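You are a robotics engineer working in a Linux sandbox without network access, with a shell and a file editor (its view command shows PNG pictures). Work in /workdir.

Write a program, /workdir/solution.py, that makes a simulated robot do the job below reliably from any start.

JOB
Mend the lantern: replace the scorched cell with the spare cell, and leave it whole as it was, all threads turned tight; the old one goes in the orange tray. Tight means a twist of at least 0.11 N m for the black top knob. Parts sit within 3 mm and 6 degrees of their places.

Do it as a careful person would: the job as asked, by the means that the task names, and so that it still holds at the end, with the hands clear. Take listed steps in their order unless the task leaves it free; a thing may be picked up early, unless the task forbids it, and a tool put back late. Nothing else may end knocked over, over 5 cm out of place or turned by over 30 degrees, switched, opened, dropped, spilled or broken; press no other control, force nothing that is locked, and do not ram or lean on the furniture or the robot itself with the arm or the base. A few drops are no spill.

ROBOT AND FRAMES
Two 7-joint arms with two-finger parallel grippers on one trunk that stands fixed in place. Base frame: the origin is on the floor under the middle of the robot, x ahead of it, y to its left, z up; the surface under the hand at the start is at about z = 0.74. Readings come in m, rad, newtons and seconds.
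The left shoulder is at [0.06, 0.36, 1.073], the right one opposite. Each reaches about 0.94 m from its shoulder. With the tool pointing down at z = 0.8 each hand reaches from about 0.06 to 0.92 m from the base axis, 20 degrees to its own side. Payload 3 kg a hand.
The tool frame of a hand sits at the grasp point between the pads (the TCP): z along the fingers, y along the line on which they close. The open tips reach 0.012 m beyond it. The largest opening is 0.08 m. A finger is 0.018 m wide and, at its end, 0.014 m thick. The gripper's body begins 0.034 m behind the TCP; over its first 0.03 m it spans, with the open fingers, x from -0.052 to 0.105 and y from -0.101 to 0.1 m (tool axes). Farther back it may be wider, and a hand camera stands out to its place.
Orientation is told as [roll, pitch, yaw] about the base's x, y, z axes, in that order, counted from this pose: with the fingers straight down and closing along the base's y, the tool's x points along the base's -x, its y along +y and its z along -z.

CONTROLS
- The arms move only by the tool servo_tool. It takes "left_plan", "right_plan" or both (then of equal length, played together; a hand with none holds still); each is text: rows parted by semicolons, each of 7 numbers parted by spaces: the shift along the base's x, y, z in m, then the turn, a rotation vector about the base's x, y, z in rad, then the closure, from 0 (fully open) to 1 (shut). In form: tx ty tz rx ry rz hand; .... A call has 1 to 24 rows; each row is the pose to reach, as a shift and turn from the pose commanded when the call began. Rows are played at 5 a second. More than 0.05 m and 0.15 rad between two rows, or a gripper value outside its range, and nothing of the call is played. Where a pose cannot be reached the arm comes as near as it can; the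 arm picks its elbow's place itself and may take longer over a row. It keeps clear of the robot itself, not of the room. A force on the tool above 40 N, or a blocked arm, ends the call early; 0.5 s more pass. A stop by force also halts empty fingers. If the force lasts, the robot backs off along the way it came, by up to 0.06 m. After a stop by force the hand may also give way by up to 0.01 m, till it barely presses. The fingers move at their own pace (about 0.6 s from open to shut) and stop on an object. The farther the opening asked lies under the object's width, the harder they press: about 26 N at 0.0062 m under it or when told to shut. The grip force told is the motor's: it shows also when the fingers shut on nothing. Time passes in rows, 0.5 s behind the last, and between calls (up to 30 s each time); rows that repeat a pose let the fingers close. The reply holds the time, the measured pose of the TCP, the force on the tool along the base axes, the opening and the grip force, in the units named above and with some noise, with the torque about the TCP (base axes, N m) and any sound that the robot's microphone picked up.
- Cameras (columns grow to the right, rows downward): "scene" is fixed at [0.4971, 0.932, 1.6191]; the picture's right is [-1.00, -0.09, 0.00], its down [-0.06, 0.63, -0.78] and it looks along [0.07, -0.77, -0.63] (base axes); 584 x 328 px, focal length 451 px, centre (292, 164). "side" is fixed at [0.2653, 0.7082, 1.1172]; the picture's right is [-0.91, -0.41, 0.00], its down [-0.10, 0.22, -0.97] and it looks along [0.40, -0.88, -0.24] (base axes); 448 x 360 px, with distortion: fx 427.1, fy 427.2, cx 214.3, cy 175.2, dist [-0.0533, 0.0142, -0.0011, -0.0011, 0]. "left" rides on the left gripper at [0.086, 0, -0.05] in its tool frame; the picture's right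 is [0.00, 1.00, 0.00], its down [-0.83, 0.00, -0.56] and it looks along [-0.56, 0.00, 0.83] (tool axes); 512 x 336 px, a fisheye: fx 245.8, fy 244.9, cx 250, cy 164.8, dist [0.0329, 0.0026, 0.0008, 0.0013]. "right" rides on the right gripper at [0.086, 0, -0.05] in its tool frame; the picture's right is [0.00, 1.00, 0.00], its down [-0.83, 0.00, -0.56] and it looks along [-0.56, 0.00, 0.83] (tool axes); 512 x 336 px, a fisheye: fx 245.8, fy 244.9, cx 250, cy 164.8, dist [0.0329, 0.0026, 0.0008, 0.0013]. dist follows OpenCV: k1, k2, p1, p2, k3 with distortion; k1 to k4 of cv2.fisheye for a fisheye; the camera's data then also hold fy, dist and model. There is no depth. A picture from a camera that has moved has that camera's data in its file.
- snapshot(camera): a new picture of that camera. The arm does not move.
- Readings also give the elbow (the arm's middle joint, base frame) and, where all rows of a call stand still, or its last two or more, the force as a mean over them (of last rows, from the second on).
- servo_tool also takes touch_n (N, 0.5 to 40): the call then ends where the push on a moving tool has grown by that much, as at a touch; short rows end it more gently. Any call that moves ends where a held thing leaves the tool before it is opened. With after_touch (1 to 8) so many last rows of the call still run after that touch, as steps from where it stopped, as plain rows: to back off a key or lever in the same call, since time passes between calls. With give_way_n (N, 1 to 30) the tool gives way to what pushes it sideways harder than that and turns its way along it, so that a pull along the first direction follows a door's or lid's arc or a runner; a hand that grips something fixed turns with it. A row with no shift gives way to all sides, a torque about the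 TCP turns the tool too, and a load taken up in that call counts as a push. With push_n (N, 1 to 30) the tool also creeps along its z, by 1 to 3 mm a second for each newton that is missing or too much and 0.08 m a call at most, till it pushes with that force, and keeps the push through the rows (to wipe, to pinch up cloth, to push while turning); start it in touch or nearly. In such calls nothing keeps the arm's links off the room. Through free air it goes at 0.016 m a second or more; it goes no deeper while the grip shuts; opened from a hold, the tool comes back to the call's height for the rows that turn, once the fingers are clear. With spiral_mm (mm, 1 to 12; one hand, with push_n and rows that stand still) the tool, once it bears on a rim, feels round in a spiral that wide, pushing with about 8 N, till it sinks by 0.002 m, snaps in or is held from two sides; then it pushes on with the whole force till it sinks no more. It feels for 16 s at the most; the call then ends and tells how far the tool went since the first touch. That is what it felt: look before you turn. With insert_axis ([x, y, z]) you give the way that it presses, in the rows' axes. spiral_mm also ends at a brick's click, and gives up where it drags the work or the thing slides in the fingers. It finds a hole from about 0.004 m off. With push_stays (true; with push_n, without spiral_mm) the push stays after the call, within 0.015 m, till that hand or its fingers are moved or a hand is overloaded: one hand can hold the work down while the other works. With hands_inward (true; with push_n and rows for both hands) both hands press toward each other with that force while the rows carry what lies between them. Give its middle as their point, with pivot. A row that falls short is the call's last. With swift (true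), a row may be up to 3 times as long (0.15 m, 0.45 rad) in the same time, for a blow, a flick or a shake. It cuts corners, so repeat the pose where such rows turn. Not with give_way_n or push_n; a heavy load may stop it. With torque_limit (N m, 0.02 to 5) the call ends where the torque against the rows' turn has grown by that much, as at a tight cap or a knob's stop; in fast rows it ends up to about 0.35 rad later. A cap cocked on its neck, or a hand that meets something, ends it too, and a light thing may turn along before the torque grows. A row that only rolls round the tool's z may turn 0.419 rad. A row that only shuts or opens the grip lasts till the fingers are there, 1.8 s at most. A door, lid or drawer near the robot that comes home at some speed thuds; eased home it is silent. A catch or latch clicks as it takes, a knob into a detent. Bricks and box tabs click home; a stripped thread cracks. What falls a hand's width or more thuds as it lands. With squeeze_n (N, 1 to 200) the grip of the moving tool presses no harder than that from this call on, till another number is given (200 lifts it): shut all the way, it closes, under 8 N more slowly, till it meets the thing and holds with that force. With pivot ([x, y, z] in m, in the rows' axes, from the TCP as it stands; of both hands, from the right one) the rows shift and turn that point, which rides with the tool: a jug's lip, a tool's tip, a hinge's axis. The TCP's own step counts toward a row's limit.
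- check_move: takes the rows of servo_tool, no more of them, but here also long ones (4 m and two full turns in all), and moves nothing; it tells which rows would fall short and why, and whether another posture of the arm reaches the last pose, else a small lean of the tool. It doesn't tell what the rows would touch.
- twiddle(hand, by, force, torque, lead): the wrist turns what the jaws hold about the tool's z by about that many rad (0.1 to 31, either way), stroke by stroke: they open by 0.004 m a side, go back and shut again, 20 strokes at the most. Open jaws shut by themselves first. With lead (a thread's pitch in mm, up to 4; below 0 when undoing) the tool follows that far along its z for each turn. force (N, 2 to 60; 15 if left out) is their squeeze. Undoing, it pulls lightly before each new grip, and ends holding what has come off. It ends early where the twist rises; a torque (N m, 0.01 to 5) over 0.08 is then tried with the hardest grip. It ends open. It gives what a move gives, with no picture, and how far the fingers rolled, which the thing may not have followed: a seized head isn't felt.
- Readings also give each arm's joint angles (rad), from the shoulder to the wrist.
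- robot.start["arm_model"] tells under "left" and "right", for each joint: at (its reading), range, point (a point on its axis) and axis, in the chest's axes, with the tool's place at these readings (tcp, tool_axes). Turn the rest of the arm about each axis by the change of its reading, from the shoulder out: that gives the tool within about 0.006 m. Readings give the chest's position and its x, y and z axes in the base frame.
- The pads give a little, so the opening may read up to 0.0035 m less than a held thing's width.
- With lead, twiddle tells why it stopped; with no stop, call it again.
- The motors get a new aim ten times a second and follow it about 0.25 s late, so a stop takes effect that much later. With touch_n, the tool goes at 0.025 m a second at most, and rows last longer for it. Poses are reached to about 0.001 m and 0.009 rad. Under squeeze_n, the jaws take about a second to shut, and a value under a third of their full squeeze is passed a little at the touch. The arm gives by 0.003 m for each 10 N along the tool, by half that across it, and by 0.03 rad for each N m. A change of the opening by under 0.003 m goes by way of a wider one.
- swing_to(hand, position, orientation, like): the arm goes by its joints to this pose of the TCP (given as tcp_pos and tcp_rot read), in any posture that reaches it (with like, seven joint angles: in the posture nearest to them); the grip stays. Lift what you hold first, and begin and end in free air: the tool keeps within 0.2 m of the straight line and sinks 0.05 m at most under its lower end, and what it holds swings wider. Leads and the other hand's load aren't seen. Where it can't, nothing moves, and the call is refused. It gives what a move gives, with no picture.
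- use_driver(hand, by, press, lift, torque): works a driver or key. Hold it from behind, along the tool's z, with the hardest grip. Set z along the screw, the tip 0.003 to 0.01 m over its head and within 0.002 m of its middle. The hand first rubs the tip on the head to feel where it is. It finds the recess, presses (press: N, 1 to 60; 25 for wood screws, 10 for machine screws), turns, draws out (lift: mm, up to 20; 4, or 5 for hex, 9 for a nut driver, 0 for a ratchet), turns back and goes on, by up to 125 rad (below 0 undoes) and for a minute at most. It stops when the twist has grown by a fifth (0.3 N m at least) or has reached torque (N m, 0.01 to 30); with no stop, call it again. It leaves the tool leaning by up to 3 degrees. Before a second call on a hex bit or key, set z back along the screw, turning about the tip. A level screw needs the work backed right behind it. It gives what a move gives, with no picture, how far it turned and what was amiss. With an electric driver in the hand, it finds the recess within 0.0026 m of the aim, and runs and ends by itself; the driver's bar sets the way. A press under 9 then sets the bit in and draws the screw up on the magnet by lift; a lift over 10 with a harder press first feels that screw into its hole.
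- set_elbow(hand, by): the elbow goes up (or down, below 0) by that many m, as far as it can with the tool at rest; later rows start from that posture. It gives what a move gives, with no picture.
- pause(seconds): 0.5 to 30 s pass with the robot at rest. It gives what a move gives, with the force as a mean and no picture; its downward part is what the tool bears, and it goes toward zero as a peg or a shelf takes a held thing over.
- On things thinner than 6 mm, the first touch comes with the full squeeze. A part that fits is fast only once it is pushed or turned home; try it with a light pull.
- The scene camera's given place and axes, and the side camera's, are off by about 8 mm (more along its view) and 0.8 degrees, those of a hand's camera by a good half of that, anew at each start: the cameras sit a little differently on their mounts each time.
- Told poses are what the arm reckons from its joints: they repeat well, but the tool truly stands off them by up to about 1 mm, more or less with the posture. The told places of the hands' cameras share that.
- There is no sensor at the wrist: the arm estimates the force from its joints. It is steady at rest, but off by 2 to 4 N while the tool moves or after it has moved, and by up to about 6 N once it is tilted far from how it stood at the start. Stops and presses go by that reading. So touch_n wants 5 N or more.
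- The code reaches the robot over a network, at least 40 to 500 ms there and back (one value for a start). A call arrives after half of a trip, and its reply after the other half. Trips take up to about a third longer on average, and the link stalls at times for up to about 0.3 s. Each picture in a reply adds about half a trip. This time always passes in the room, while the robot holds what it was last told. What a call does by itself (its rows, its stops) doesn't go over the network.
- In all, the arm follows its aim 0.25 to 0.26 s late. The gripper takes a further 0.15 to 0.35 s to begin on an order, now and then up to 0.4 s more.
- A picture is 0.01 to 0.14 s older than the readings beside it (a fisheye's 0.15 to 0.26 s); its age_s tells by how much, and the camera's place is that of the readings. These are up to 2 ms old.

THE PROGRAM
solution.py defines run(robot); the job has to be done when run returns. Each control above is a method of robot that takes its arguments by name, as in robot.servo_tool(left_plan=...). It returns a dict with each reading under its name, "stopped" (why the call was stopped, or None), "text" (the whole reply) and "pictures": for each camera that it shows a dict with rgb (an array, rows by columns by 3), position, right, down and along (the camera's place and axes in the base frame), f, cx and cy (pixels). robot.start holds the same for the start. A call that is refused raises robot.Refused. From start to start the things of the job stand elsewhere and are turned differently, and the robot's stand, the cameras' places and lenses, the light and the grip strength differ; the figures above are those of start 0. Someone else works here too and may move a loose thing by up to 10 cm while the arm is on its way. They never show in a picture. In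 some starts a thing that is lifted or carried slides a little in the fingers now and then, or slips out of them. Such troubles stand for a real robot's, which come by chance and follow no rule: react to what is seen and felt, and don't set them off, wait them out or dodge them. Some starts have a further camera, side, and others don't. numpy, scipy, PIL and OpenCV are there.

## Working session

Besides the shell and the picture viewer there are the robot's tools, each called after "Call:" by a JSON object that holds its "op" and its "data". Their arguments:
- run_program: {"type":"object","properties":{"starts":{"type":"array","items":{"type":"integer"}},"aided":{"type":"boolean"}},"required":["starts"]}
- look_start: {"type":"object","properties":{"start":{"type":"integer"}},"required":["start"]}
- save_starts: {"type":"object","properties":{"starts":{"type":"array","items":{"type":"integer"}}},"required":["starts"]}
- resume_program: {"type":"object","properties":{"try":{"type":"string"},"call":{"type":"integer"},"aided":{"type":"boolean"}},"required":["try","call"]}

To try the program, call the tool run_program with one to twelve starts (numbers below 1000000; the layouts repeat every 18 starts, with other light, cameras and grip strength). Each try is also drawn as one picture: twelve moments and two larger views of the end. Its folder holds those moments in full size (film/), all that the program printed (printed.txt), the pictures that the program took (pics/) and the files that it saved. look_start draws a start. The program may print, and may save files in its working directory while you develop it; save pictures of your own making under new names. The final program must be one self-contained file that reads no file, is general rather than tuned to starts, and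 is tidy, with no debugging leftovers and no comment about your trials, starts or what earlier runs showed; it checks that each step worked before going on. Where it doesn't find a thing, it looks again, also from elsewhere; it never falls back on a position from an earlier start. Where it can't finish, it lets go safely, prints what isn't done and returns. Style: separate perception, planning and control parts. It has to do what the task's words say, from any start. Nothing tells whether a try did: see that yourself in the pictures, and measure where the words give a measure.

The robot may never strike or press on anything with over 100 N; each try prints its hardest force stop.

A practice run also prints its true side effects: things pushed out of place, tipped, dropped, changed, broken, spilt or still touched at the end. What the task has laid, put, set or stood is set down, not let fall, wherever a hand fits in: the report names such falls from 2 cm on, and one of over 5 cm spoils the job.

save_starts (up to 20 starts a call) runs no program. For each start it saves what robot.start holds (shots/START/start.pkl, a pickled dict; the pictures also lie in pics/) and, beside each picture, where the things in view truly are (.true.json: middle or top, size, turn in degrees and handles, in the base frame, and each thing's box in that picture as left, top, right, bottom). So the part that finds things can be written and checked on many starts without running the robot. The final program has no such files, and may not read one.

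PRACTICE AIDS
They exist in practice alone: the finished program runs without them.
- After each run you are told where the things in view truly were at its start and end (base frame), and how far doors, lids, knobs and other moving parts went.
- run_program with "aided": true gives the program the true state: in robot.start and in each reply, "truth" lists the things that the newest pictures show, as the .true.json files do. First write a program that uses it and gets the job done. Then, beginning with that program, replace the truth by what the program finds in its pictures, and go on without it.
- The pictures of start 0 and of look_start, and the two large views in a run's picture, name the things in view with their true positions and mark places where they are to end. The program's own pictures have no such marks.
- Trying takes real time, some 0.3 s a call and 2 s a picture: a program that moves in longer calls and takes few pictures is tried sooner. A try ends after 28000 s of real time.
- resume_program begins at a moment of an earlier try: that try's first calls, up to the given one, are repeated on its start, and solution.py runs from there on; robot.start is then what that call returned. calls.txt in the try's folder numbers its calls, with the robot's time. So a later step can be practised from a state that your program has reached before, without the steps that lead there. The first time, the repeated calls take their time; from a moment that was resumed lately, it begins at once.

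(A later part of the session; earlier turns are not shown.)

```bash
cd /workdir && cat src/e_control.py
```

```text
# ======================================================================================
# Control
# ======================================================================================

ROWS = 23  # in one call, before the repeated last one
HOVER = 0.05
TOUCH = 6  # N
LOOSE = 2.3  # turned this far from tight, the knob runs freely
LIGHT_PRESS, FIRM_PRESS = 0.003, 0.0055  # the arm gives 0.0003 m for each newton
PULL = 0.005
ATTEMPTS = 8
ELBOW_ROOM = 0.46  # sideways from the robot's middle
HOPS = 0.0012 * np.array([(0, 0, 0), (1, 0, 0), (-1, 0, 0), (0, 1, 0), (0, -1, 0)])


class Mishap(Exception):
    """A step has gone wrong; it may be tried again."""


class Arm:
    """One arm, with its readings, its camera and what it holds."""

    def __init__(self, robot, side):
        self.robot, self.side = robot, side
        self.hand = Thing('hand', [])
        self.load = None
        self.mount = None  # of the camera, once it is calibrated
        self.closure = 0.0
        self.read(robot.start)

    def read(self, reply):
        position = np.array(reply[self.side + '_tcp_pos'], float)
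        axes = Rotation.from_euler('xyz', reply[self.side + '_tcp_rot']).as_matrix() @ FINGERS_DOWN
        self.hand.put(frame(position, axes))
        self.stance = unwound(self.side, Stance(position, bearing(axes[:, 1]) - math.pi / 2, math.asin(-axes[2, 0])))
        self.width = reply[self.side + '_width']
        self.twist = reply[self.side + '_ft_torque'][2]
        self.elbow = reply[self.side + '_elbow']

    @property
    def hull(self):
        return Hull(self.side, self.width, self.load)

    def look(self):
        picture = self.robot.snapshot(camera=self.side)['pictures'][self.side]
        gripper = Thing('gripper', gripper_solids(self.width))
        gripper.put(self.hand.pose)
        return View(picture, gripper, np.zeros(6) if self.mount is None else self.mount)

    def send(self, tool, rows, **limits):
        plan = '; '.join(' '.join(f'{value:.5f}' for value in (*row, self.closure)) for row in rows)
        try:
            return tool(**{self.side + '_plan': plan}, **limits)
        except self.robot.Refused as refusal:
            raise Mishap(f'a move was refused: {refusal}') from refusal

    def play(self, rows, **limits):
        """Plays rows of a shift and a turn, and tells whether one of the limits ended them."""
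        reply = self.send(self.robot.servo_tool, rows, **limits)
        self.read(reply)
        stopped = reply['stopped'] or ''
        if self.load and (self.width < 0.008 or 'left the tool' in stopped):
            lost, self.load = self.load, None
            lost.forget()
            raise Mishap(f'the {lost.name} has slipped out of the fingers')
        if stopped and not limits:
            raise Mishap(stopped)
        return bool(stopped)

    def rows_through(self, stances):
        rows, turn = [], np.zeros(3)
        for stance in stances:
            short = Rotation.from_matrix(stance.pose[:3, :3] @ self.hand.pose[:3, :3].T).as_rotvec()
            turn = min(short, short - math.tau * unit(short), key=lambda way: np.linalg.norm(way - turn))
            rows.append([*(stance.position - self.stance.position), *turn])
        return rows

    def steps_along(self, path, stride):
        return [step for start, goal in zip([self.stance] + path, path) for step in start.steps_to(goal, stride)]

    def reaches(self, path):
        steps = self.steps_along(path, 0.03)
        chosen = np.unique(np.linspace(0, len(steps) - 1, ROWS + 1).round().astype(int))
        return 'fall short' not in self.send(self.robot.check_move, self.rows_through([steps[i] for i in chosen]))['text']

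    def follow(self, path, stride=0.015):
        steps = self.steps_along(path, stride)
        for first in range(0, len(steps), ROWS):
            leg = steps[first:first + ROWS]
            self.play(self.rows_through(leg + leg[-1:]))
            if np.linalg.norm(self.stance.position - leg[-1].position) > 0.008:
                raise Mishap(f'the {self.side} arm has fallen short')

    def fly(self, path):
        """Follows a path through free air, after raising an elbow that has swung out toward the room."""
        if abs(self.elbow[1]) > ELBOW_ROOM:
            with suppress(self.robot.Refused):
                self.read(self.robot.set_elbow(hand=self.side, by=0.15))
        self.follow(path, 0.03)

    def settle(self, goal):
        """Goes to a stance close by, exactly; what counts is the underside of its load."""
        point = self.load.local[:3, 3] if self.load else np.zeros(3)
        self.follow([goal])
        for _ in range(3):
            error = carry(goal.pose, point) - carry(self.hand.pose, point)
            if np.linalg.norm(error[:2]) < 0.0004 and abs(error[2]) < 0.001:
                break
            self.play([[*error, 0, 0, 0]])

    def rise(self, distance):
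        self.follow([self.stance.shifted(distance * UP)])

    def lower(self, height):
        """Goes straight down to a height, and tells whether it touched something on the way."""
        depth = self.stance.position[2] - height
        legs = math.ceil(depth / (ROWS * 0.003))
        for _ in range(legs):
            shifts = np.linspace(0, depth / legs, math.ceil(depth / legs / 0.003) + 1)[1:]
            if self.play([[0, 0, -shift, 0, 0, 0] for shift in (*shifts, shifts[-1])], touch_n=TOUCH):
                return True
        return False

    def roll(self, angle, press=0.0, rise=0.0):
        """Turns about the upright tool, pressed down by so much meanwhile, and ends so much higher."""
        angles = np.linspace(0, angle, math.ceil(abs(angle) / 0.4) + 1)
        self.play([[0, 0, -press, 0, 0, each] for each in angles] + [[0, 0, rise, 0, 0, angle]])

    def open(self, opening):
        self.closure = 1 - min(opening, 0.08) / 0.08
        self.play([np.zeros(6)])

    def grip(self, part):
        self.open(0)
        if not -0.005 < self.width - part.width_at(self.stance.position) < 0.003:
            raise Mishap(f'the fingers have missed the {part.name}')

    def take(self, part):
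        """Notes that the part in the fingers now goes with the hand, square to them and midway between them."""
        local = inverse(self.hand.pose) @ part.pose
        local = nudge(np.r_[0, 0, 0, local[1, 2] * np.cross((0, 1, 0), local[:3, 2])]) @ local
        local[1, 3] = 0
        part.attach(self.hand, local)
        self.load = part

    def release(self):
        self.load = None
        if self.closure == 1:
            self.open(max(0.03, self.width + 0.012))


class Mender:
    """Does the job step by step, with one arm at work at a time."""

    def __init__(self, robot):
        self.arms = {side: Arm(robot, side) for side in SHOULDERS}
        self.arm = self.arms['left']
        self.scene = Scene()
        self.planner = Planner(self.scene)
        self.undone = 0.0  # how far the knob is turned from tight
        self.strayed = np.zeros(4)  # how far the work has shifted and turned the lantern

    def steps(self):
        scene = self.scene
        return [('find the things', self.survey),
                ('take the knob off', partial(self.take_off, scene.knob)),
                ('take the hood off', partial(self.take_off, scene.hood)),
                ('take the lamp deck off', partial(self.take_off, scene.deck)),
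                ('tell which cell is scorched', self.identify),
                ('lay the scorched cell in the tray', self.dispose),
                ('put the spare cell in', partial(self.put_in, scene.spare)),
                ('put the lamp deck back', partial(self.put_in, scene.deck)),
                ('put the hood back', partial(self.put_in, scene.hood)),
                ('screw the knob tight', self.screw_on),
                ('leave the lantern as it stood', self.straighten),
                ('check the work', self.inspect)]

    def attempt(self, step):
        """Tries a step until it works, each time with an empty hand; tells whether it did."""
        for _ in range(ATTEMPTS):
            try:
                self.empty_hand()
                step()
                return True
            except Mishap as mishap:
                print(f'Trouble: {mishap}.')
        return False

    def empty_hand(self):
        if self.arm.load:
            self.park(self.arm.load, self.arm.side)
        self.arm.release()

    def retire(self):
        """Lets go of what is still held, and takes the hand away."""
        with suppress(Mishap):
            self.empty_hand()
        with suppress(Mishap):
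            if self.arm.load:
                self.arm.lower(TABLE)
            self.arm.release()
            self.arm.rise(HOVER)
            self.travel(HOMES[self.arm.side])

    # ---- moving

    def route(self, goal, floor):
        return self.planner.route(self.arm.hull, self.arm.stance, goal, floor)

    def travel(self, goal, floor=CRUISE):
        """Brings the hand over a stance, as near to it as is safe."""
        self.arm.fly(self.route(goal, floor))

    def use(self, side):
        if side != self.arm.side:
            self.travel(HOMES[self.arm.side])
            self.arm = self.arms[side]

    def approach(self, goals, floor):
        """Brings the hand over the first goal that it can reach, with that goal in view, and returns it."""
        for goal in goals[:30]:
            path = self.route(goal._replace(lean=min(goal.lean, 0.3)), floor)
            if self.arm.reaches(path + [path[-1]._replace(lean=goal.lean), goal]):
                self.arm.fly(path)
                return goal
        raise Mishap(f'the {self.arm.side} arm has no way there')

    def close_in(self, plan, thing, gap=None, opening=None):
        """Brings the hand over the best stance of a plan, and returns that stance.

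        It looks at the thing on arrival and, if a gap is given, again from that close.
        """
        floor = CARRY if self.arm.load else CRUISE
        for _ in range(4):
            goal = self.approach(plan(), floor)
            if not self.check(thing):
                continue
            goal = nearest(plan() or [goal], goal)
            if opening:
                self.arm.open(opening)
            self.travel(goal, floor)
            if gap is None:
                return goal
            if not self.arm.lower(goal.position[2] + gap) and self.check(thing):
                return nearest(plan() or [goal], goal)
        raise Mishap('things are not where they were seen')

    # ---- looking

    def views_from(self, stances):
        for stance in stances:
            path = self.route(stance, CRUISE)
            if self.arm.reaches(path):
                self.arm.fly(path)
                yield self.arm.look()

    def check(self, thing):
        """Measures all that is in view, and tells whether it is where it was; a missing thing is searched for."""
        before = {other: other.middle for other in self.scene.loose}
        view = self.arm.look()
        if self.arm.load:
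            fit_held(view, self.scene.things, self.arm.load)
        self.scene.refresh(view)
        if thing and not self.scene.confirm(view, thing):
            self.search(thing)
            return False
        return all(np.linalg.norm(other.middle - was) < 0.012 for other, was in before.items())

    def search(self, thing):
        scene, views = self.scene, []
        near = thing.middle if thing.known else self.arm.stance.position
        for side in [self.arm.side] if self.arm.load else [self.arm.side, other_side(self.arm.side)]:
            self.use(side)
            for view in self.views_from(self.planner.lookouts(side, near)):
                scene.refresh(view)
                views.append(view)
                if scene.trace(views[-4:], thing) if thing in scene.parts else scene.spot(view, thing):
                    return
        raise Mishap(f'the {thing.name} is not to be seen')

    def locate(self, thing):
        for each in (self.scene.foot, thing):
            if not each.known:
                self.search(each)

    def calibrate(self):
        """Finds the true mount of the working arm's camera, and returns the views that it took."""
        scene = self.scene
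        views = list(self.views_from(self.planner.calibration_views(self.arm.side)))
        mount = calibrate(views, scene.things, scene.foot) if len(views) > 3 else None
        if mount is None or sum(likeness(view, scene.things, scene.foot) < SURE for view in views) > 1:
            self.search(scene.foot)
            raise Mishap('the views of the lantern do not agree')
        self.arm.mount = mount
        return views

    def survey(self):
        scene = self.scene
        self.use('right')
        views = list(self.views_from(self.planner.surveys('right')))
        if not any(scene.spot(view, scene.foot) for view in views):
            self.search(scene.foot)
        self.use('right')
        scene.map = TableMap(views, scene.things)
        close_views = self.calibrate()
        for view in views:
            view.remount(self.arm.mount)
        views += close_views
        for thing in (scene.tray, scene.spare):
            if not any(scene.spot(view, thing) for view in views):
                self.search(thing)
        scene.map = TableMap(views, scene.things)

    def identify(self):
        scene = self.scene
        for view in self.views_from(self.planner.lookouts(self.arm.side, scene.foot.position)):
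            if scene.spot(view, scene.foot) and scene.identify(view):
                return
        raise Mishap('no cell looks scorched')

    # ---- taking and setting down

    def reach_round(self, part):
        """Brings the open fingers round a part."""
        if self.arm.mount is None:
            self.calibrate()
        plan = partial(self.planner.grasps, self.arm.side, part)
        grasp = self.close_in(plan, part, HOVER, self.planner.opening(part))
        self.arm.settle(grasp.shifted(HOVER * UP))
        self.arm.lower(grasp.position[2])
        if self.arm.stance.position[2] > grasp.position[2] + 0.004:
            raise Mishap(f'the fingers have met something over the {part.name}')
        self.arm.settle(grasp)

    def pick(self, part):
        """Lifts a part, and tells whether it has the grip that puts it into the lantern."""
        self.reach_round(part)
        stood, seated = part.upright, self.scene.seated(part)
        if seated and part is self.scene.knob:
            self.unscrew()
        else:
            self.arm.grip(part)
            self.arm.take(part)
        if seated:
            self.arm.follow(self.planner.way_out(part, self.arm.stance))
        self.arm.follow(self.route(self.arm.stance, CARRY)[-1:])
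        self.check(None)
        return stood and abs(upright_lean(part) - part.lean) < 0.08

    def fetch(self, part, side, proper):
        """Ends with the part in that hand and, if asked, in its proper grip; it may be set down on the way."""
        for _ in range(5):
            self.locate(part)
            taker = self.planner.taker(part, side)
            if taker is None:
                self.clear_way(part)
                continue
            self.use(taker)
            if (self.pick(part) or not proper) and taker == side:
                return
            self.park(part, side)
        raise Mishap(f'the {part.name} is hard to get hold of')

    def clear_way(self, part):
        blocker = self.planner.blocker(part)
        if blocker is None:
            self.search(part)
            raise Mishap(f'no hand can get at the {part.name}')
        self.set_aside(blocker)

    def set_down(self, part, goal):
        """Lowers the held part from over a stance until it bears, lets go, and looks how it has come to rest."""
        self.arm.lower(goal.position[2] - GAP)
        if self.arm.stance.position[2] > goal.position[2] + 0.012:
            raise Mishap(f'something is in the way of the {part.name}')
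        part.put(come_to_rest(part))
        self.arm.release()
        self.arm.rise(HOVER)
        self.check(part)

    def park(self, part, taker):
        self.set_down(part, self.close_in(partial(self.planner.parkings, self.arm.side, part, taker), None))

    def set_aside(self, part):
        side = self.planner.lantern_side()
        self.fetch(part, side, proper=False)
        self.park(part, side)

    def take_off(self, part):
        self.locate(part)
        if self.scene.seated(part):
            self.set_aside(part)
        if self.scene.seated(part):
            raise Mishap(f'the {part.name} is still on the lantern')

    def dispose(self):
        scene, cell = self.scene, self.scene.old
        self.locate(cell)
        if not scene.in_tray(cell):
            self.fetch(cell, self.planner.tray_side(), proper=False)
            self.set_down(cell, self.close_in(partial(self.planner.layings, self.arm.side, cell), scene.tray))
        if not scene.in_tray(cell):
            raise Mishap('the scorched cell has missed the tray')
        cell.put(cell.pose, scene.tray)

    # ---- putting together

    def insert(self, part, rise=0.0):
        """Brings a part down to so much over its seat, feeling for the way where it meets a rim; it stays held."""
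        foot, side = self.scene.foot, self.planner.lantern_side()
        self.fetch(part, side, proper=True)
        self.close_in(partial(self.planner.entrances, side, part), foot, 0)
        plan, height = partial(self.planner.seatings, side, part), part.entry + GAP
        for hop in HOPS:
            self.arm.settle(nearest(plan(), self.arm.stance).shifted(height * UP))
            if not self.check(foot):
                raise Mishap('things are not where they were seen')
            seating = nearest(plan(), self.arm.stance)
            self.arm.settle(seating.shifted(hop + height * UP))
            self.arm.lower(seating.position[2] - GAP)
            height = self.arm.stance.position[2] - seating.position[2]
            if abs(height - rise) < 0.004:
                self.arm.load = None
                self.scene.seat(part, rise)
                return
            height += 0.005
        raise Mishap(f'the {part.name} does not go home')

    def put_in(self, part):
        self.locate(part)
        if not self.scene.seated(part):
            self.insert(part)
            self.arm.release()
            self.arm.rise(HOVER)
            self.check(part)
        if not self.scene.seated(part):
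            raise Mishap(f'the {part.name} has not stayed in its seat')

    # ---- turning the knob

    def note_turn(self, angle):
        self.undone += angle
        self.scene.seat(self.scene.knob, THREAD_LEAD * np.clip(self.undone, 0, THREAD_ANGLE))

    def watch_lantern(self):
        """Measures the lantern under the hand, and returns how far it has turned."""
        foot = self.scene.foot
        position, yaw = foot.position, foot.yaw
        if not self.scene.confirm(self.arm.look(), foot):
            foot.forget()
            raise Mishap('the lantern is not where it was seen')
        turn = wrap(foot.yaw - yaw)
        self.strayed += [*(foot.position - position), turn]
        self.note_turn(-turn)
        return turn

    def grip_knob(self, yaw):
        """Takes a new grip of the knob at a yaw, centred by a view before and after the hand has rolled there."""
        arm, knob = self.arm, self.scene.knob
        if np.linalg.norm(arm.stance.position - knob.grip_point) > 0.006:
            self.reach_round(knob)
        arm.release()
        self.watch_lantern()
        first = knob.grip_point
        arm.roll(yaw - arm.stance.yaw)
        self.watch_lantern()
        arm.settle(Stance((first + knob.grip_point) / 2, yaw))
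        try:
            arm.grip(knob)
        except Mishap:
            knob.forget()
            raise

    def stroke(self, angle, press):
        self.arm.roll(angle, press, THREAD_LEAD * angle)
        self.note_turn(angle)

    def comes_off(self):
        """Tries the knob with a short pull; if the lantern does not come along, the knob stays in the hand."""
        arm, knob = self.arm, self.scene.knob
        arm.take(knob)
        arm.rise(PULL)
        if not self.scene.hangs(arm.look(), PULL):
            return True
        arm.load = None
        self.note_turn(0)
        arm.rise(-PULL)
        return False

    def unscrew(self):
        for _ in range(20):
            self.grip_knob(self.planner.stroke_start(self.arm.side, 1))
            if self.undone < LOOSE:
                self.stroke(LOOSE / 2, FIRM_PRESS)
            else:
                self.stroke(STROKE, LIGHT_PRESS)
            if self.undone > THREAD_ANGLE + 1 and self.comes_off():
                return
        raise Mishap('the knob does not come off')

    def screw_on(self):
        knob = self.scene.knob
        self.locate(knob)
        if not self.scene.seated(knob):
            self.insert(knob, THREAD_LEAD * THREAD_ANGLE)
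            self.undone = THREAD_ANGLE
            self.stroke(-3.0, 0)
        for _ in range(12):
            if self.undone > LOOSE + 0.5:
                self.grip_knob(self.planner.stroke_start(self.arm.side, -1))
                self.stroke(-min(STROKE, self.undone - LOOSE), LIGHT_PRESS)
        if not self.tighten():
            self.arm.release()
            self.set_aside(knob)
            raise Mishap('the knob has not found its thread')
        self.arm.release()

    def tighten(self):
        """Turns the knob in small steps, pressing the lantern on the table, and tells whether it became tight."""
        gauge = TwistGauge()
        for _ in range(8):
            self.grip_knob(self.planner.tightening_start(self.arm.side))
            self.arm.rise(-FIRM_PRESS)
            try:
                for _ in range(round(TIGHTENING_STROKE / NOTCH)):
                    self.stroke(-NOTCH, 0)
                    gauge.add(self.arm.twist, -self.watch_lantern())
                    if gauge.tight:
                        print(f'The knob is tight: it took about {gauge.twist():.2f} N m.')
                        return True
            finally:
                self.arm.rise(FIRM_PRESS)
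        return False

    def straighten(self):
        """Brings the lantern back, lifted by its knob, if the work has shifted or turned it."""
        arm, foot = self.arm, self.scene.foot
        self.locate(self.scene.knob)
        for _ in range(4):
            shift, turn = -self.strayed[:3] * (1, 1, 0), np.clip(-self.strayed[3], -1, 1)
            if np.linalg.norm(shift) < 0.01 and abs(turn) < math.radians(6):
                return
            self.grip_knob(self.planner.tightening_start(arm.side) - TIGHTENING_STROKE / 2)
            arm.rise(PULL)
            arm.follow([Stance(arm.stance.position + shift, arm.stance.yaw + turn)])
            arm.rise(-PULL)
            foot.put(frame(foot.position + shift, turned(foot.yaw + turn)))
            self.strayed += [*shift, turn]
            arm.release()
            self.watch_lantern()
        raise Mishap('the lantern does not go back to its place')

    def inspect(self):
        scene = self.scene
        self.search(scene.hood)
        self.search(scene.knob)
        if not (scene.seated(scene.hood) and scene.seated(scene.knob)):
            raise Mishap('the lantern is not whole')
        self.use(self.planner.tray_side())
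        self.search(scene.old)
        self.dispose()


def run(robot):
    mender = Mender(robot)
    steps = mender.steps()
    while steps and mender.attempt(steps[0][1]):
        steps.pop(0)
    mender.retire()
    print('Not done: ' + '; '.join(name for name, _ in steps) + '.' if steps else 'The lantern is mended.')
```

```bash
cd /workdir && sed -n 1,330p src/c_perception.py
```

```text
# ======================================================================================
# Perception
# ======================================================================================

TABLE_RGB = np.array([120.0, 112.0, 92.0])
# Shades of each colour: mean and spread of (red against green, blue against both, brightness), in logarithms.
PALETTE = [
    (GREEN, (-0.45, -0.11, 3.75), (0.11, 0.055, 0.38)),
    (GREEN, (-0.75, -0.13, 3.95), (0.12, 0.05, 0.3)),
    (WHITE, (0.0, -0.05, 4.85), (0.027, 0.05, 0.3)),
    (WHITE, (0.09, -0.8, 4.4), (0.04, 0.3, 0.3)),
    (GREY, (0.0, -0.03, 4.2), (0.03, 0.05, 0.2)),
    (DARK, (-0.02, 0.0, 3.45), (0.06, 0.08, 0.35)),
    (DARK, (0.11, -0.23, 3.45), (0.04, 0.08, 0.2)),
    (PURPLE, (0.29, 0.38, 4.05), (0.06, 0.11, 0.3)),
    (RED, (0.98, -0.58, 3.95), (0.16, 0.11, 0.33)),
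    (BROWN, (0.25, -0.11, 3.75), (0.05, 0.045, 0.25)),
    (ORANGE, (0.68, -0.86, 4.1), (0.1, 0.15, 0.38)),
    (BARE, (0.064, -0.22, 4.65), (0.016, 0.022, 0.27)),
    (OTHER, (0.235, -0.53, 4.1), (0.035, 0.07, 0.3)),
]
SURE = 0.5  # the likeness from which a thing counts as seen
WORK_AREA = np.array([[0.3, -0.8], [1.05, 0.6]])
ATTITUDES = [turned(math.tau * index / count, math.radians(tilt))  # of a round part, all over the sphere
             for tilt, count in zip(range(0, 181, 30), (1, 6, 10, 12, 10, 6, 1)) for index in range(count)]


def colour_features(rgb):
    logs = np.log(rgb + 6)
    return np.stack([logs[..., 0] - logs[..., 1], logs[..., 2] - logs[..., :2].mean(axis=-1), logs.mean(axis=-1)], -1)


def sample(image, pixels):
    """Values of an image at a 2-D array of pixel places."""
    pixels = pixels.astype(np.float32)
    return cv2.remap(image, pixels[..., 0], pixels[..., 1], cv2.INTER_LINEAR, borderMode=cv2.BORDER_REPLICATE)


class View:
    """A picture of a hand's fisheye camera, with the pose that the hand had."""

    def __init__(self, picture, hand, mount):
        self.hand = hand
        self.told = frame(picture['position'], np.column_stack([picture[key] for key in ('right', 'down', 'along')]))
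        self.focal = np.array([picture['f'], picture['fy']])
        self.centre = np.array([picture['cx'], picture['cy']]) - 0.5
        self.distortion = np.array(picture['dist'])
        self.remount(mount)
        self.rgb = self.balanced(picture['rgb'].astype(np.float32))
        self.size = np.array(self.rgb.shape[1::-1])
        self.colours = self.classified(cv2.GaussianBlur(self.rgb, (0, 0), 0.7))

    def remount(self, mount):
        """Takes the camera's offset from its told pose: three shifts and three turns."""
        self.pose = self.told @ nudge(mount)

    @staticmethod
    def balanced(rgb):
        """The picture with its colour cast and exposure taken from the table top."""
        pixels = rgb[::4, ::4].reshape(-1, 3)
        features = colour_features(pixels)
        table = colour_features(TABLE_RGB)
        for window in (0.12, 0.06):
            chosen = (np.abs(features - table) < (window, window, 0.6)).all(axis=1)
            if chosen.mean() < 0.03:
                return rgb
            table = np.median(features[chosen], axis=0)
        gain = TABLE_RGB / np.median(pixels[chosen], axis=0)
        return (rgb * gain / math.sqrt(gain.mean())).astype(np.float32)

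    @staticmethod
    def classified(rgb):
        """For each colour of the palette, how likely each pixel is to have it."""
        features = colour_features(rgb)
        likelihood = np.zeros((HIDDEN, *rgb.shape[:2]), np.float32)
        likelihood[OTHER] = 0.5
        for colour, mean, spread in PALETTE:
            distance = (((features - np.float32(mean)) / np.float32(spread)) ** 2).sum(axis=-1)
            likelihood[colour] += (1 + distance / 6) ** -4.5 / np.prod(spread)
        likelihood /= likelihood.sum(axis=0)
        likelihood[[WHITE, DARK]] += likelihood[GREY]  # white in the shade, or black with a sheen
        return likelihood

    def bend(self, angle):
        return angle * (1 + sum(k * angle ** (2 * i + 2) for i, k in enumerate(self.distortion)))

    def project(self, points):
        seen = carry(inverse(self.pose), points)
        angle = np.arctan2(np.linalg.norm(seen[..., :2], axis=-1, keepdims=True), seen[..., 2:])
        return self.centre + self.focal * self.bend(angle) * unit(seen[..., :2])

    def rays(self, pixels):
        bent = (pixels - self.centre) / self.focal
        angles = np.linspace(0, 1.8, 200)
        angle = np.interp(np.linalg.norm(bent, axis=-1, keepdims=True), self.bend(angles), angles)
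        return np.concatenate([np.sin(angle) * unit(bent), np.cos(angle)], axis=-1) @ self.pose[:3, :3].T

    def ground(self, pixels, height):
        """Where the rays of these pixels come down to a height."""
        rays, eye = self.rays(pixels), self.pose[:3, 3]
        return eye + rays * (height - eye[2]) / np.minimum(rays[..., 2:], -0.05)

    def contains(self, pixels, margin=4):
        """Which pixel places lie in the picture and clear of its black corners."""
        return (((pixels >= margin) & (pixels < self.size - margin)).all(axis=-1)
                & (np.linalg.norm(pixels - self.size / 2, axis=-1) < 0.53 * self.size[0]))

    def cast(self, things, pixels):
        """The solid and the colour that each pixel shows by the models; OTHER where there is none."""
        rays = self.rays(pixels)
        nearest = np.full(len(pixels), np.inf)
        solids, colours = np.full(len(pixels), None), np.full(len(pixels), OTHER)
        for thing in [thing for thing in things if thing.known] + [self.hand]:
            back = inverse(thing.pose)
            eye, turned_rays = carry(back, self.pose[:3, 3]), rays @ back[:3, :3].T
            for solid in thing.solids:
                distance = solid.hit(eye, turned_rays)
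                nearer = distance < nearest
                nearest[nearer], solids[nearer], colours[nearer] = distance[nearer], solid, solid.colour
        colours[~self.contains(pixels)] = HIDDEN
        return solids, colours


class Edges:
    """The edges of a thing and of what rides on it: where the models put them, and where a view has them."""

    def __init__(self, view, things, thing, window):
        self.view = view
        points, tangents, owners = self.outline(things, thing)
        pixels = view.project(points)
        along = unit(view.project(points + 1e-4 * tangents) - pixels)
        normals = along[:, ::-1] * (1, -1)
        offsets = np.array([-2.0, -0.3, 0.3, 2.0])
        solids, colours = (values.reshape(4, -1) for values in
                           view.cast(things, (pixels + offsets[:, None, None] * normals).reshape(-1, 2)))
        before, after = solids[1] == owners, solids[2] == owners
        visible = ((before != after) & (colours[0] == colours[1]) & (colours[1] != colours[2])
                   & (colours[2] == colours[3]) & (colours != HIDDEN).all(axis=0))
        normals[after] *= -1
        inner, outer = np.where(after, colours[2], colours[1]), np.where(after, colours[1], colours[2])
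        self.expected = int(visible.sum())
        self.points, self.pixels, self.normals = np.zeros((0, 3)), np.zeros((0, 2)), np.zeros((0, 2))
        self.owners = owners[:0]
        if self.expected:
            pixels, normals = pixels[visible], normals[visible]
            shift, found = self.search(pixels, normals, inner[visible], outer[visible], window)
            self.points = carry(inverse(thing.pose), points[visible][found])
            self.pixels, self.normals = (pixels + shift[:, None] * normals)[found], normals[found]
            self.owners = owners[visible][found]

    def outline(self, things, thing):
        eye = self.view.pose[:3, 3]
        spacing = np.linalg.norm(thing.position + 0.03 * thing.axis - eye) / 120
        points, tangents, owners = [], [], []
        for member in (other for other in things if other.rides_on(thing)):
            pose = member.pose
            for solid in member.solids:
                for curve, direction in solid.outline(carry(inverse(pose), eye), spacing):
                    points.append(carry(pose, curve))
                    tangents.append(direction @ pose[:3, :3].T)
                    owners += [solid] * len(curve)
        return np.vstack(points), np.vstack(tangents), np.array(owners)

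    def search(self, pixels, normals, inner, outer, window):
        """How far along each normal the inner colour gives way to the outer one, and whether it does."""
        steps = np.arange(-window - 4, window + 4.1, 0.5)
        places = pixels[:, None] + steps[:, None] * normals[:, None]
        signal = np.zeros(places.shape[:2])
        for colour in set(inner) | set(outer) - {OTHER}:
            signal += sample(self.view.colours[colour], places) * ((inner == colour) * 1.0 - (outer == colour))[:, None]
        signal[outer == OTHER] *= 2
        drop = ndimage.correlate1d(signal, np.r_[[0.2] * 5, 0, [-0.2] * 5], axis=1)[:, 8:-8]
        best = np.argmax(drop - 0.25 * np.abs(steps[8:-8]) / window, axis=1)
        rows = np.arange(len(best))
        profile = sample(self.view.rgb, places) ** 2.2 / 100 ** 1.2
        contrast = profile[rows, best + 3] - profile[rows, best + 13]
        slope = np.maximum(-np.gradient(np.einsum('nsc,nc->ns', profile, unit(contrast)), axis=1), 0) ** 2
        shift = steps[best + 8]
        for _ in range(3):
            weight = slope * np.exp(-((steps - shift[:, None]) / 1.6) ** 2) + 1e-9
            shift = (weight * steps).sum(axis=1) / weight.sum(axis=1)
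        return shift, (drop[rows, best] > 0.6) & (np.linalg.norm(contrast, axis=1) > 3)

    def errors(self, pose):
        """Pixels from each edge that was found to the models' edge, with the thing at that pose."""
        return ((self.view.project(carry(pose, self.points)) - self.pixels) * self.normals).sum(axis=1)


def fit(views, things, thing, spread, axes=None, windows=(10, 5, 3, 2)):
    """Moves a thing until its edges lie on those in the views, and returns the edges of each view.

    The spread tells how far it may be off: three shifts and three turns, along the given axes.
    """
    anchor = frame(thing.position, axes)
    rest, twist = inverse(anchor) @ thing.pose, np.zeros(6)

    def errors(guess):
        return np.concatenate([edges.errors(anchor @ nudge(guess) @ rest) for edges in matches])

    for window in windows:
        matches = [Edges(view, things, thing, window) for view in views]
        if sum(len(edges.points) for edges in matches) < 8:
            break
        twist = solve(errors, spread, 0.3 + window / 12, twist)
        thing.put(anchor @ nudge(twist) @ rest, thing.parent)
    return matches


def turn_to_handle(view, things, foot):
    """Turns the lantern to where the view shows its handle, or to where the handle may be hidden."""
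    turns = np.linspace(-math.pi, math.pi, 181)
    poses = [foot.pose @ frame(axes=turned(turn)) for turn in turns]
    pixels = view.project(np.array([carry(pose, Foot.HANDLE) for pose in poses]))
    solids, colours = view.cast(things, pixels.reshape(-1, 2))
    handle = [solid for solid in foot.solids if isinstance(solid, Box)]
    shown = (colours == OTHER) | ((colours != HIDDEN) & [solid in handle for solid in solids])
    evidence = (sample(view.colours[GREEN], pixels) - 0.5) * shown.reshape(pixels.shape[:2])
    foot.put(poses[np.argmax(evidence.mean(axis=1) - 0.05 * np.sqrt(np.abs(turns)))])


def fit_resting(view, things, thing, spread=None):
    if isinstance(thing, Foot):
        turn_to_handle(view, things, thing)
    return fit([view], things, thing, spread or table_spread(thing))[0]


def calibrate(views, things, thing):
    """The true mount of a camera, from its views of one thing on the table; the thing is placed too."""
    position, spread, matches = thing.position, table_spread(thing), []
    for view in views:
        view.remount(np.zeros(6))
        thing.put(frame(position, turned(thing.yaw)))
        slide(view, things, thing, 24)
        matches.append(fit_resting(view, things, thing, (0.01, 0.01, 0.01, 0.02, 0.02, 0.1)))
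    start = frame(position, turned(thing.yaw))

    def place(guess):
        for each in views:
            each.remount(guess[:6])
        thing.put(frame(guess[6:9]) @ start @ nudge(np.r_[0, 0, 0, guess[9:]]))

    def errors(guess):
        place(guess)
        return np.concatenate([edges.errors(thing.pose) for edges in matches])

    unknowns = np.zeros(12)
    for _ in range(3):
        unknowns = solve(errors, (0.005,) * 3 + (0.006,) * 3 + spread, 0.6, unknowns)
        place(unknowns)
        matches = [Edges(view, things, thing, 3) for view in views]
    return unknowns[:6]


def template(view, things, thing):
    """Pixels on a thing and in a band round it, with the colours that they should have."""
    members = [other for other in things if other.rides_on(thing)]
    corners = view.project(np.vstack([carry(member.pose, member.skin) for member in members]))
    low, high = np.maximum(corners.min(axis=0), -40), np.minimum(corners.max(axis=0), view.size + 40)
    step = max(1.0, math.sqrt(np.prod(np.maximum(high - low, 1)) / 900))
    grid = np.stack(np.meshgrid(*(np.arange(a - 4 * step, max(a, b) + 4 * step, step) for a, b in zip(low, high))), -1)
    solids, colours = view.cast(things, grid.reshape(-1, 2))
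    own = {solid for member in members for solid in member.solids}
    inside = np.array([solid in own for solid in solids]).reshape(grid.shape[:2])
    colours = colours.reshape(inside.shape)
    band = ndimage.binary_dilation(inside, iterations=3) & (colours == OTHER)
    inside &= colours != HIDDEN
    return grid[inside], colours[inside], grid[band]


def agreement(view, inside, colours, band, shifts):
    """For each shift of a template, the share of right colours on it less that of those colours round it."""
    def mean(image, pixels):
        return sample(image, shifts[:, None] + pixels).mean(axis=1) if len(pixels) else 0

    present = np.unique(colours)
    shares = np.array([(colours == colour).mean() for colour in present]) ** 0.5
    score = sum(share * mean(view.colours[colour], inside[colours == colour]) for colour, share in zip(present, shares))
    telling = present[present != WHITE]  # blurred borders look white
    return score / shares.sum() - 0.5 * mean(view.colours[telling].sum(axis=0), band)


def shift_to_match(views, things, thing, shifts):
    """Moves a thing by the shift at which its colours match the views best, and returns how well they do."""
    middle, scores = thing.middle, -1e-3 * np.linalg.norm(shifts, axis=1)
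    for view in views:
        inside, colours, band = template(view, things, thing)
        if len(inside) >= 12:
            scores += agreement(view, inside, colours, band, view.project(middle + shifts) - view.project(middle))
    thing.put(frame(shifts[np.argmax(scores)]) @ thing.pose, thing.parent)
    return scores.max() / len(views)


def slide(view, things, thing, reach):
    """Slides a thing over the table to where its colours match best, by up to so many pixels."""
    middle = thing.middle
    return shift_to_match([view], things, thing, view.ground(view.project(middle) + lattice(reach, 17, 2), middle[2]) - middle)


def likeness(view, things, thing):
    """From 0 to 1: how well colours and edges of the view bear the thing out, where it is thought to be."""
    inside, colours, band = template(view, things, thing)
    edges = Edges(view, things, thing, 2)
    if len(inside) < 12 or edges.expected < 15:
        return 0.0
    sharp = np.count_nonzero(np.abs(edges.errors(thing.pose)) < 1.3) / edges.expected
    return math.sqrt(max(0.0, agreement(view, inside, colours, band, np.zeros((1, 2)))[0]) * sharp)


def table_spread(thing):
    """How a thing can move on the table; a round one that stands has no heading."""
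    has_heading = not (isinstance(thing, Part) and (thing.upright or thing.upside_down))
    return 0.01, 0.01, 0.0004, 0, 0, 0.1 * has_heading


def resting(thing, pose):
    """The pose, raised or lowered till the thing lies on the table."""
    lowest = 0 if pose[2, 2] > 0.99 else (thing.skin @ pose[2, :3]).min()
    return frame(UP * (TABLE - lowest - pose[2, 3])) @ pose


def come_to_rest(part):
    """The pose on the table that a part takes when it is let go."""
    stands = part.axis[2] > math.cos(part.righting_tilt)
    axes = turned(part.yaw) if stands else turned(bearing(part.axis), part.fallen_tilt)
    return resting(part, frame(part.position if stands else part.middle - axes[:, 2] * part.height / 2, axes))


def follow(view, things, thing):
    """Measures a thing near its last place and at its last height; if it is not there, nothing changes."""
    before = thing.pose
```

```bash
cd /workdir && sed -n 330,660p src/c_perception.py
```

```text
    before = thing.pose
    on_table = resting(thing, before)
    for reach in (0, 24):
        thing.put(on_table if abs(on_table[2, 3] - before[2, 3]) < 0.003 else before)
        if reach:
            slide(view, things, thing, reach)
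        fit_resting(view, things, thing)
        if likeness(view, things, thing) > SURE:
            return True
    thing.put(before)
    return False


def visibility(view, things, thing):
    """The share of a thing that is neither hidden nor out of the picture."""
    members = [other for other in things if other.rides_on(thing)]
    pixels = view.project(np.vstack([carry(member.pose, member.skin[::7]) for member in members]))
    own = {solid for member in members for solid in member.solids}
    solids, colours = view.cast(things, pixels)
    return np.mean([solid in own or colour == OTHER for solid, colour in zip(solids, colours)] & view.contains(pixels))


def blobs(view, things, thing, allowed):
    """Pixel places of the largest patches of a thing's colours that other things do not explain."""
    others = [other for other in things if not other.rides_on(thing)]
    grid = np.stack(np.meshgrid(*(np.arange(0.0, size, 2) for size in view.size)), -1)
    colours = list({solid.colour for solid in thing.solids} - {WHITE})
    explained = view.cast(others, grid.reshape(-1, 2))[1].reshape(grid.shape[:2])
    chosen = ((sample(view.colours[colours].sum(axis=0), grid) > 0.5) & allowed(view.ground(grid, TABLE + 0.02))
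              & ~ndimage.binary_dilation(np.isin(explained, colours + [HIDDEN])))
    patches, count = ndimage.label(ndimage.binary_opening(chosen, np.ones((2, 2))))
    ground = (sample(view.colours[BARE], grid) > 0.5) | ~np.isin(explained, (OTHER, HIDDEN))
    ranked = []
    for patch in (patches == index + 1 for index in range(count)):
        around = ndimage.binary_dilation(patch, iterations=4) & ~patch
        if patch.sum() >= 6 and ground[around].mean() > 0.15:
            ranked.append((-patch.sum(), *grid[patch].mean(axis=0)))
    return [np.array(pixel) for _, *pixel in sorted(ranked)[:5]]


def find(view, things, thing, allowed):
    """Searches a view for a thing that rests on the table; if it is not there, nothing changes.

    The last argument tells for an array of points whether the thing may be there.
    """
    before = thing.parent, thing.local
    thing.put(frame())
    best = SURE, None
    for pixel in blobs(view, things, thing, allowed):
        guesses = []
        for rest in thing.rests:
            axes = turned(*rest)
            middle = view.ground(pixel, TABLE + 0.015)
            thing.put(resting(thing, frame(middle - axes[:, 2] * thing.height / 2, axes)))
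            slide(view, things, thing, 10 / np.linalg.norm(middle - view.pose[:3, 3]))
            odds = 1 if thing.upright else 0.85
            guesses.append((odds * slide(view, things, thing, 6), odds, thing.pose))
        for rough, odds, pose in sorted(guesses, key=lambda guess: -guess[0])[:3]:
            if rough > 0.25:
                thing.put(pose)
                fit_resting(view, things, thing)
                if allowed(thing.middle):
                    best = max(best, (odds * likeness(view, things, thing), thing.pose), key=lambda found: found[0])
    thing.attach(*(before if best[1] is None else (None, best[1])))
    return best[1] is not None


def support(views, things, part):
    """How well the two views that show a part best bear it out, if each may place it a little differently."""
    pose, scores = part.pose, []
    for view in views:
        fit([view], things, part, (0.001, 0.001, 0.001, 0, 0, 0), windows=(4, 2))
        scores.append(likeness(view, things, part))
        part.put(pose, part.parent)
    return sorted(scores)[-2]


def sightings(views, things, part, allowed):
    """Points at which the rays of two views meet that go through patches of a part's colours."""
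    sights = [(view, view.rays(pixel)) for view in views for pixel in blobs(view, things, part, allowed)[:3]]
    points = []
    for (view, ray), (other, other_ray) in itertools.combinations(sights, 2):
        eye, other_eye = view.pose[:3, 3], other.pose[:3, 3]
        lengths = np.linalg.lstsq(np.column_stack([ray, -other_ray]), other_eye - eye, rcond=None)[0]
        first, second = eye + lengths[0] * ray, other_eye + lengths[1] * other_ray
        point = (first + second) / 2
        if (view is not other and np.linalg.norm(first - second) < 0.03 and -0.01 < point[2] - TABLE < 0.16
                and all(np.linalg.norm(point - known) > 0.02 for known in points)):
            points.append(point)
    return points[:4]


def settle_on_table(part):
    """Makes a pose exact that is about one of standing or lying on the table, and tells whether it is."""
    tilt = min((tilt for _, tilt in part.rests), key=lambda rest: abs(rest - math.acos(np.clip(part.axis[2], -1, 1))))
    axes = turned(bearing(part.axis), tilt)
    pose = resting(part, frame(part.middle - axes[:, 2] * part.height / 2, axes))
    ends = np.outer((0, part.height), UP)
    if np.abs(carry(pose, ends) - carry(part.pose, ends)).max() > 0.003:
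        return False
    part.put(pose)
    return True


def study(views, things, part, allowed):
    """Searches several views for a part, however it has come to rest; if it is not there, nothing changes."""
    before = part.parent, part.local
    part.put(frame())
    guesses = []
    for point, axes in itertools.product(sightings(views, things, part, allowed), ATTITUDES):
        part.put(frame(point - axes[:, 2] * part.solids[0].high / 2, axes))
        guesses.append((shift_to_match(views, things, part, lattice(0.015, 7, 3)), part.pose))
    best = SURE, None
    for _, pose in sorted(guesses, key=lambda guess: -guess[0])[:8]:
        part.put(pose)
        shift_to_match(views, things, part, lattice(0.006, 7, 3))
        fit(views, things, part, (0.01, 0.01, 0.01, 0.3, 0.3, 0), pose[:3, :3], windows=(10, 7, 5, 3, 2))
        odds = 1 if settle_on_table(part) else 0.9 * (resting(part, part.pose)[2, 3] < part.position[2] + 0.003)
        best = max(best, (odds * support(views, things, part), part.pose), key=lambda found: found[0])
    part.attach(*(before if best[1] is None else (None, best[1])))
    return best[1] is not None


def fit_held(view, things, part):
    """Measures how a part sits between the fingers; if it cannot be made out, nothing changes."""
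    before, across = part.pose, view.hand.pose[:3, 1]
    axes = np.column_stack([np.cross(across, part.axis), across, part.axis])
    spread = 0.0015, 0.0005, 0.005, 0.002, 0.25 * part.height, 0
    for sag in (0, 0.005, 0.01, 0.015):
        part.put(frame(-sag * UP) @ before, part.parent)
        fit([view], things, part, spread, Rotation.from_matrix(axes).as_matrix(), windows=(12, 6, 3, 2))
        if likeness(view, things, part) > SURE:
            return True
    part.put(before, part.parent)
    return False


class TwistGauge:
    """Judges how tight the knob is, from the twist and from how far the lantern turned along at each notch.

    The twist reading is noisy and has an offset, which the first, freely running notches reveal. A lantern
    that is pressed on the table turns along only at about twice the twist that is asked for.
    """

    def __init__(self):
        self.twists, self.drags = [], []

    def add(self, twist, drag):
        self.twists.append(twist)
        self.drags.append(drag)

    def twist(self, notches=5):
        return np.mean(self.twists[-notches:]) - np.mean(self.twists[:6])

    @property
    def tight(self):
        turns_along = sum(drag > NOTCH / 3 for drag in self.drags[-5:]) >= 3
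        keeps_turning = sum(self.drags[-7:]) > 5 * NOTCH
        fingers_slip = self.twist(9) > 1.9 * TIGHT
        return (turns_along and self.twist() > TIGHT) or keeps_turning or fingers_slip


def largest_patch(mask, least_width):
    patches = ndimage.label(ndimage.binary_opening(mask, np.ones((least_width, least_width))))[0]
    return patches == 1 + np.argmax(np.bincount(patches.ravel(), minlength=2)[1:])


class TableMap:
    """Where the table is bare, and how high the things may be that stand on the rest of it."""
    STEP = 0.01
    CLUTTER_HEIGHT = 0.03
    LEAFLET_SLOPE = 1.7

    def __init__(self, views, things):
        xs, ys = (np.arange(low, high, self.STEP) for low, high in WORK_AREA.T)
        places = np.stack(np.meshgrid(xs, ys, [TABLE], indexing='ij'), -1)[:, :, 0]
        seen, bare, white = np.zeros((3, len(xs), len(ys)), bool)
        for view in views:
            pixels = view.project(places)
            shown = view.cast(things, pixels.reshape(-1, 2))[1].reshape(seen.shape) == OTHER
            seen |= shown
            bare |= shown & (sample(view.colours[BARE], pixels) > 0.5)
            white |= shown & (sample(view.colours[WHITE], pixels) > 0.5)
        for thing in things:
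            if thing.known:
                bare |= thing.distance(places) < 0.015
        corners = cv2.convexHull(np.argwhere(largest_patch(bare, 4))[:, ::-1].astype(np.int32))
        self.table = ndimage.binary_erosion(cv2.fillConvexPoly(np.zeros(seen.shape, np.uint8), corners, 1), iterations=3)
        paper = largest_patch(ndimage.binary_closing(white, np.ones((3, 3))) & ~bare & self.table, 3)
        leaflet = np.maximum.accumulate(paper, axis=0) & ~bare
        clutter = ndimage.binary_opening(seen & ~bare & self.table, np.ones((2, 2)))
        heights = np.maximum(self.CLUTTER_HEIGHT * clutter, self.LEAFLET_SLOPE * self.STEP * leaflet.cumsum(axis=0) * leaflet)
        self.points = (places + np.minimum(heights, 0.3)[..., None] * UP)[heights > 0]
        self.table &= ~leaflet
        self.room = self.STEP * ndimage.distance_transform_edt(np.pad(self.table & seen & (heights == 0), 1))[1:-1, 1:-1]

    def read(self, layer, points):
        cells = np.round((points[..., :2] - WORK_AREA[0]) / self.STEP).astype(int)
        inside = ((cells >= 0) & (cells < layer.shape)).all(axis=-1)
        cells = cells * inside[..., None]
        return layer[cells[..., 0], cells[..., 1]] * inside

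    def covers(self, points):
        return self.read(self.table, points)

    def room_at(self, points):
        """The distance to the table's edge, or to the nearest thing that has no model."""
        return self.read(self.room, points)


class Scene:
    """What is known of the things on the table."""

    def __init__(self):
        self.foot = Foot()
        self.tray = Thing('tray', tray_solids(), [(yaw, 0) for yaw in np.arange(8) * math.pi / 8])
        self.knob = Part('knob', knob_solids(), 0.124 * UP, ROD_TOP - 0.124, 0.017)
        self.hood = Part('hood', hood_solids(), FLOOR * UP, ROD_TOP - FLOOR, 0.095)
        self.deck = Part('lamp deck', deck_solids(), 0.079 * UP, ROD_TOP - 0.079, 0.024, fallen_tilt=2.06)
        self.old = Part('scorched cell', scorched_cell_solids(), None, SLEEVE_TOP - FLOOR, 0.051, CELL_LEAN)
        self.spare = Part('spare cell', good_cell_solids(), None, SLEEVE_TOP - FLOOR, 0.051, CELL_LEAN)
        self.parts = [self.knob, self.hood, self.deck, self.old, self.spare]
        self.cells = self.cells_in(SLOTS, unknown_cell_solids)
        self.map = None
        for part in (self.knob, self.hood, self.deck):
            self.seat(part)

    @property
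    def things(self):
        return [self.foot, self.tray] + self.parts + self.cells

    @property
    def loose(self):
        """The things whose place on the table is known."""
        return [thing for thing in self.things if thing.known and thing.parent is None]

    @property
    def strewn(self):
        return [thing for thing in self.loose if thing in self.parts]

    def cells_in(self, slots, solids):
        cells = [Thing('cell', solids()) for _ in slots]
        for cell, slot in zip(cells, slots):
            cell.attach(self.foot, frame(slot))
        return cells

    def seat(self, part, rise=0.0):
        part.attach(self.foot, frame(part.seat + rise * UP))

    def seated(self, part):
        return part.parent is self.foot

    def in_tray(self, part):
        return (np.abs(carry(inverse(self.tray.pose), part.middle)[:2]) < TRAY_SIZE[:2] / 2).all()

    def possible(self, points):
        """At which of these points a thing may be found."""
        if self.map:
            return self.map.covers(points)
        return ((points[..., :2] > WORK_AREA[0]) & (points[..., :2] < WORK_AREA[1])).all(axis=-1)

    def refresh(self, view):
        """Measures the loose things that the view shows well, also where they have been moved."""
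        for thing in self.loose:
            was = thing.middle
            if np.linalg.norm(was - view.pose[:3, 3]) < 0.4 and visibility(view, self.things, thing) > 0.6:
                if not follow(view, self.things, thing):
                    find(view, self.things, thing,
                         lambda points: self.possible(points) & (np.linalg.norm(points - was, axis=-1) < 0.15))

    def confirm(self, view, thing):
        """Measures a thing, and tells whether it is about where it was thought to be."""
        if thing.parent is None:
            return thing.known and follow(view, self.things, thing)
        return follow(view, self.things, thing.parent) and likeness(view, self.things, thing) > SURE

    def spot(self, view, thing):
        """Looks for a thing where it was, and all over the table."""
        return self.confirm(view, thing) or find(view, self.things, thing, self.possible)

    def trace(self, views, part):
        """Looks for a part where it was, in its seat, and anywhere else; two views have to agree."""
        if len(views) < 2:
            return False
        if part.known and support(views, self.things, part) > SURE:
            return True
        if part.seat is not None and self.foot.known:
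            before = part.parent, part.local
            for rise in (0, THREAD_LEAD * THREAD_ANGLE)[:1 + (part is self.knob)]:
                self.seat(part, rise)
                if support(views, self.things, part) > SURE:
                    return True
            part.attach(*before)
        return len(views) > 2 and study(views, self.things, part, self.possible)

    def hangs(self, view, lift):
        """Tells whether the view shows the lantern lifted by that much, rather than on the table."""
        standing, scores = self.foot.pose, []
        for height in (lift, 0):
            self.foot.put(frame(height * UP) @ standing)
            fit([view], self.things, self.foot, (0.001, 0.001, 0, 0, 0, 0.1), windows=(4, 2))
            scores.append(likeness(view, self.things, self.foot))
        self.foot.put(standing)
        return scores[0] > scores[1]

    def identify(self, view):
        """Tells whether the view shows two good cells and a scorched one, and notes which is which."""
        cells = self.cells_in(SLOTS, good_cell_solids)
        things = [self.foot] + cells
        scores = []
        for cell in cells:
            inside, colours, _ = template(view, things, cell)
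            if len(inside) < 12:
                return False
            scores.append(agreement(view, inside, colours, inside[:0], np.zeros((1, 2)))[0])
        worst, second, _ = np.argsort(scores)
        if scores[worst] > 0.2 or scores[second] < 0.4:
            return False
        self.old.seat = self.spare.seat = SLOTS[worst]
        self.seat(self.old)
        self.cells = cells[:worst] + cells[worst + 1:]
        return True
```

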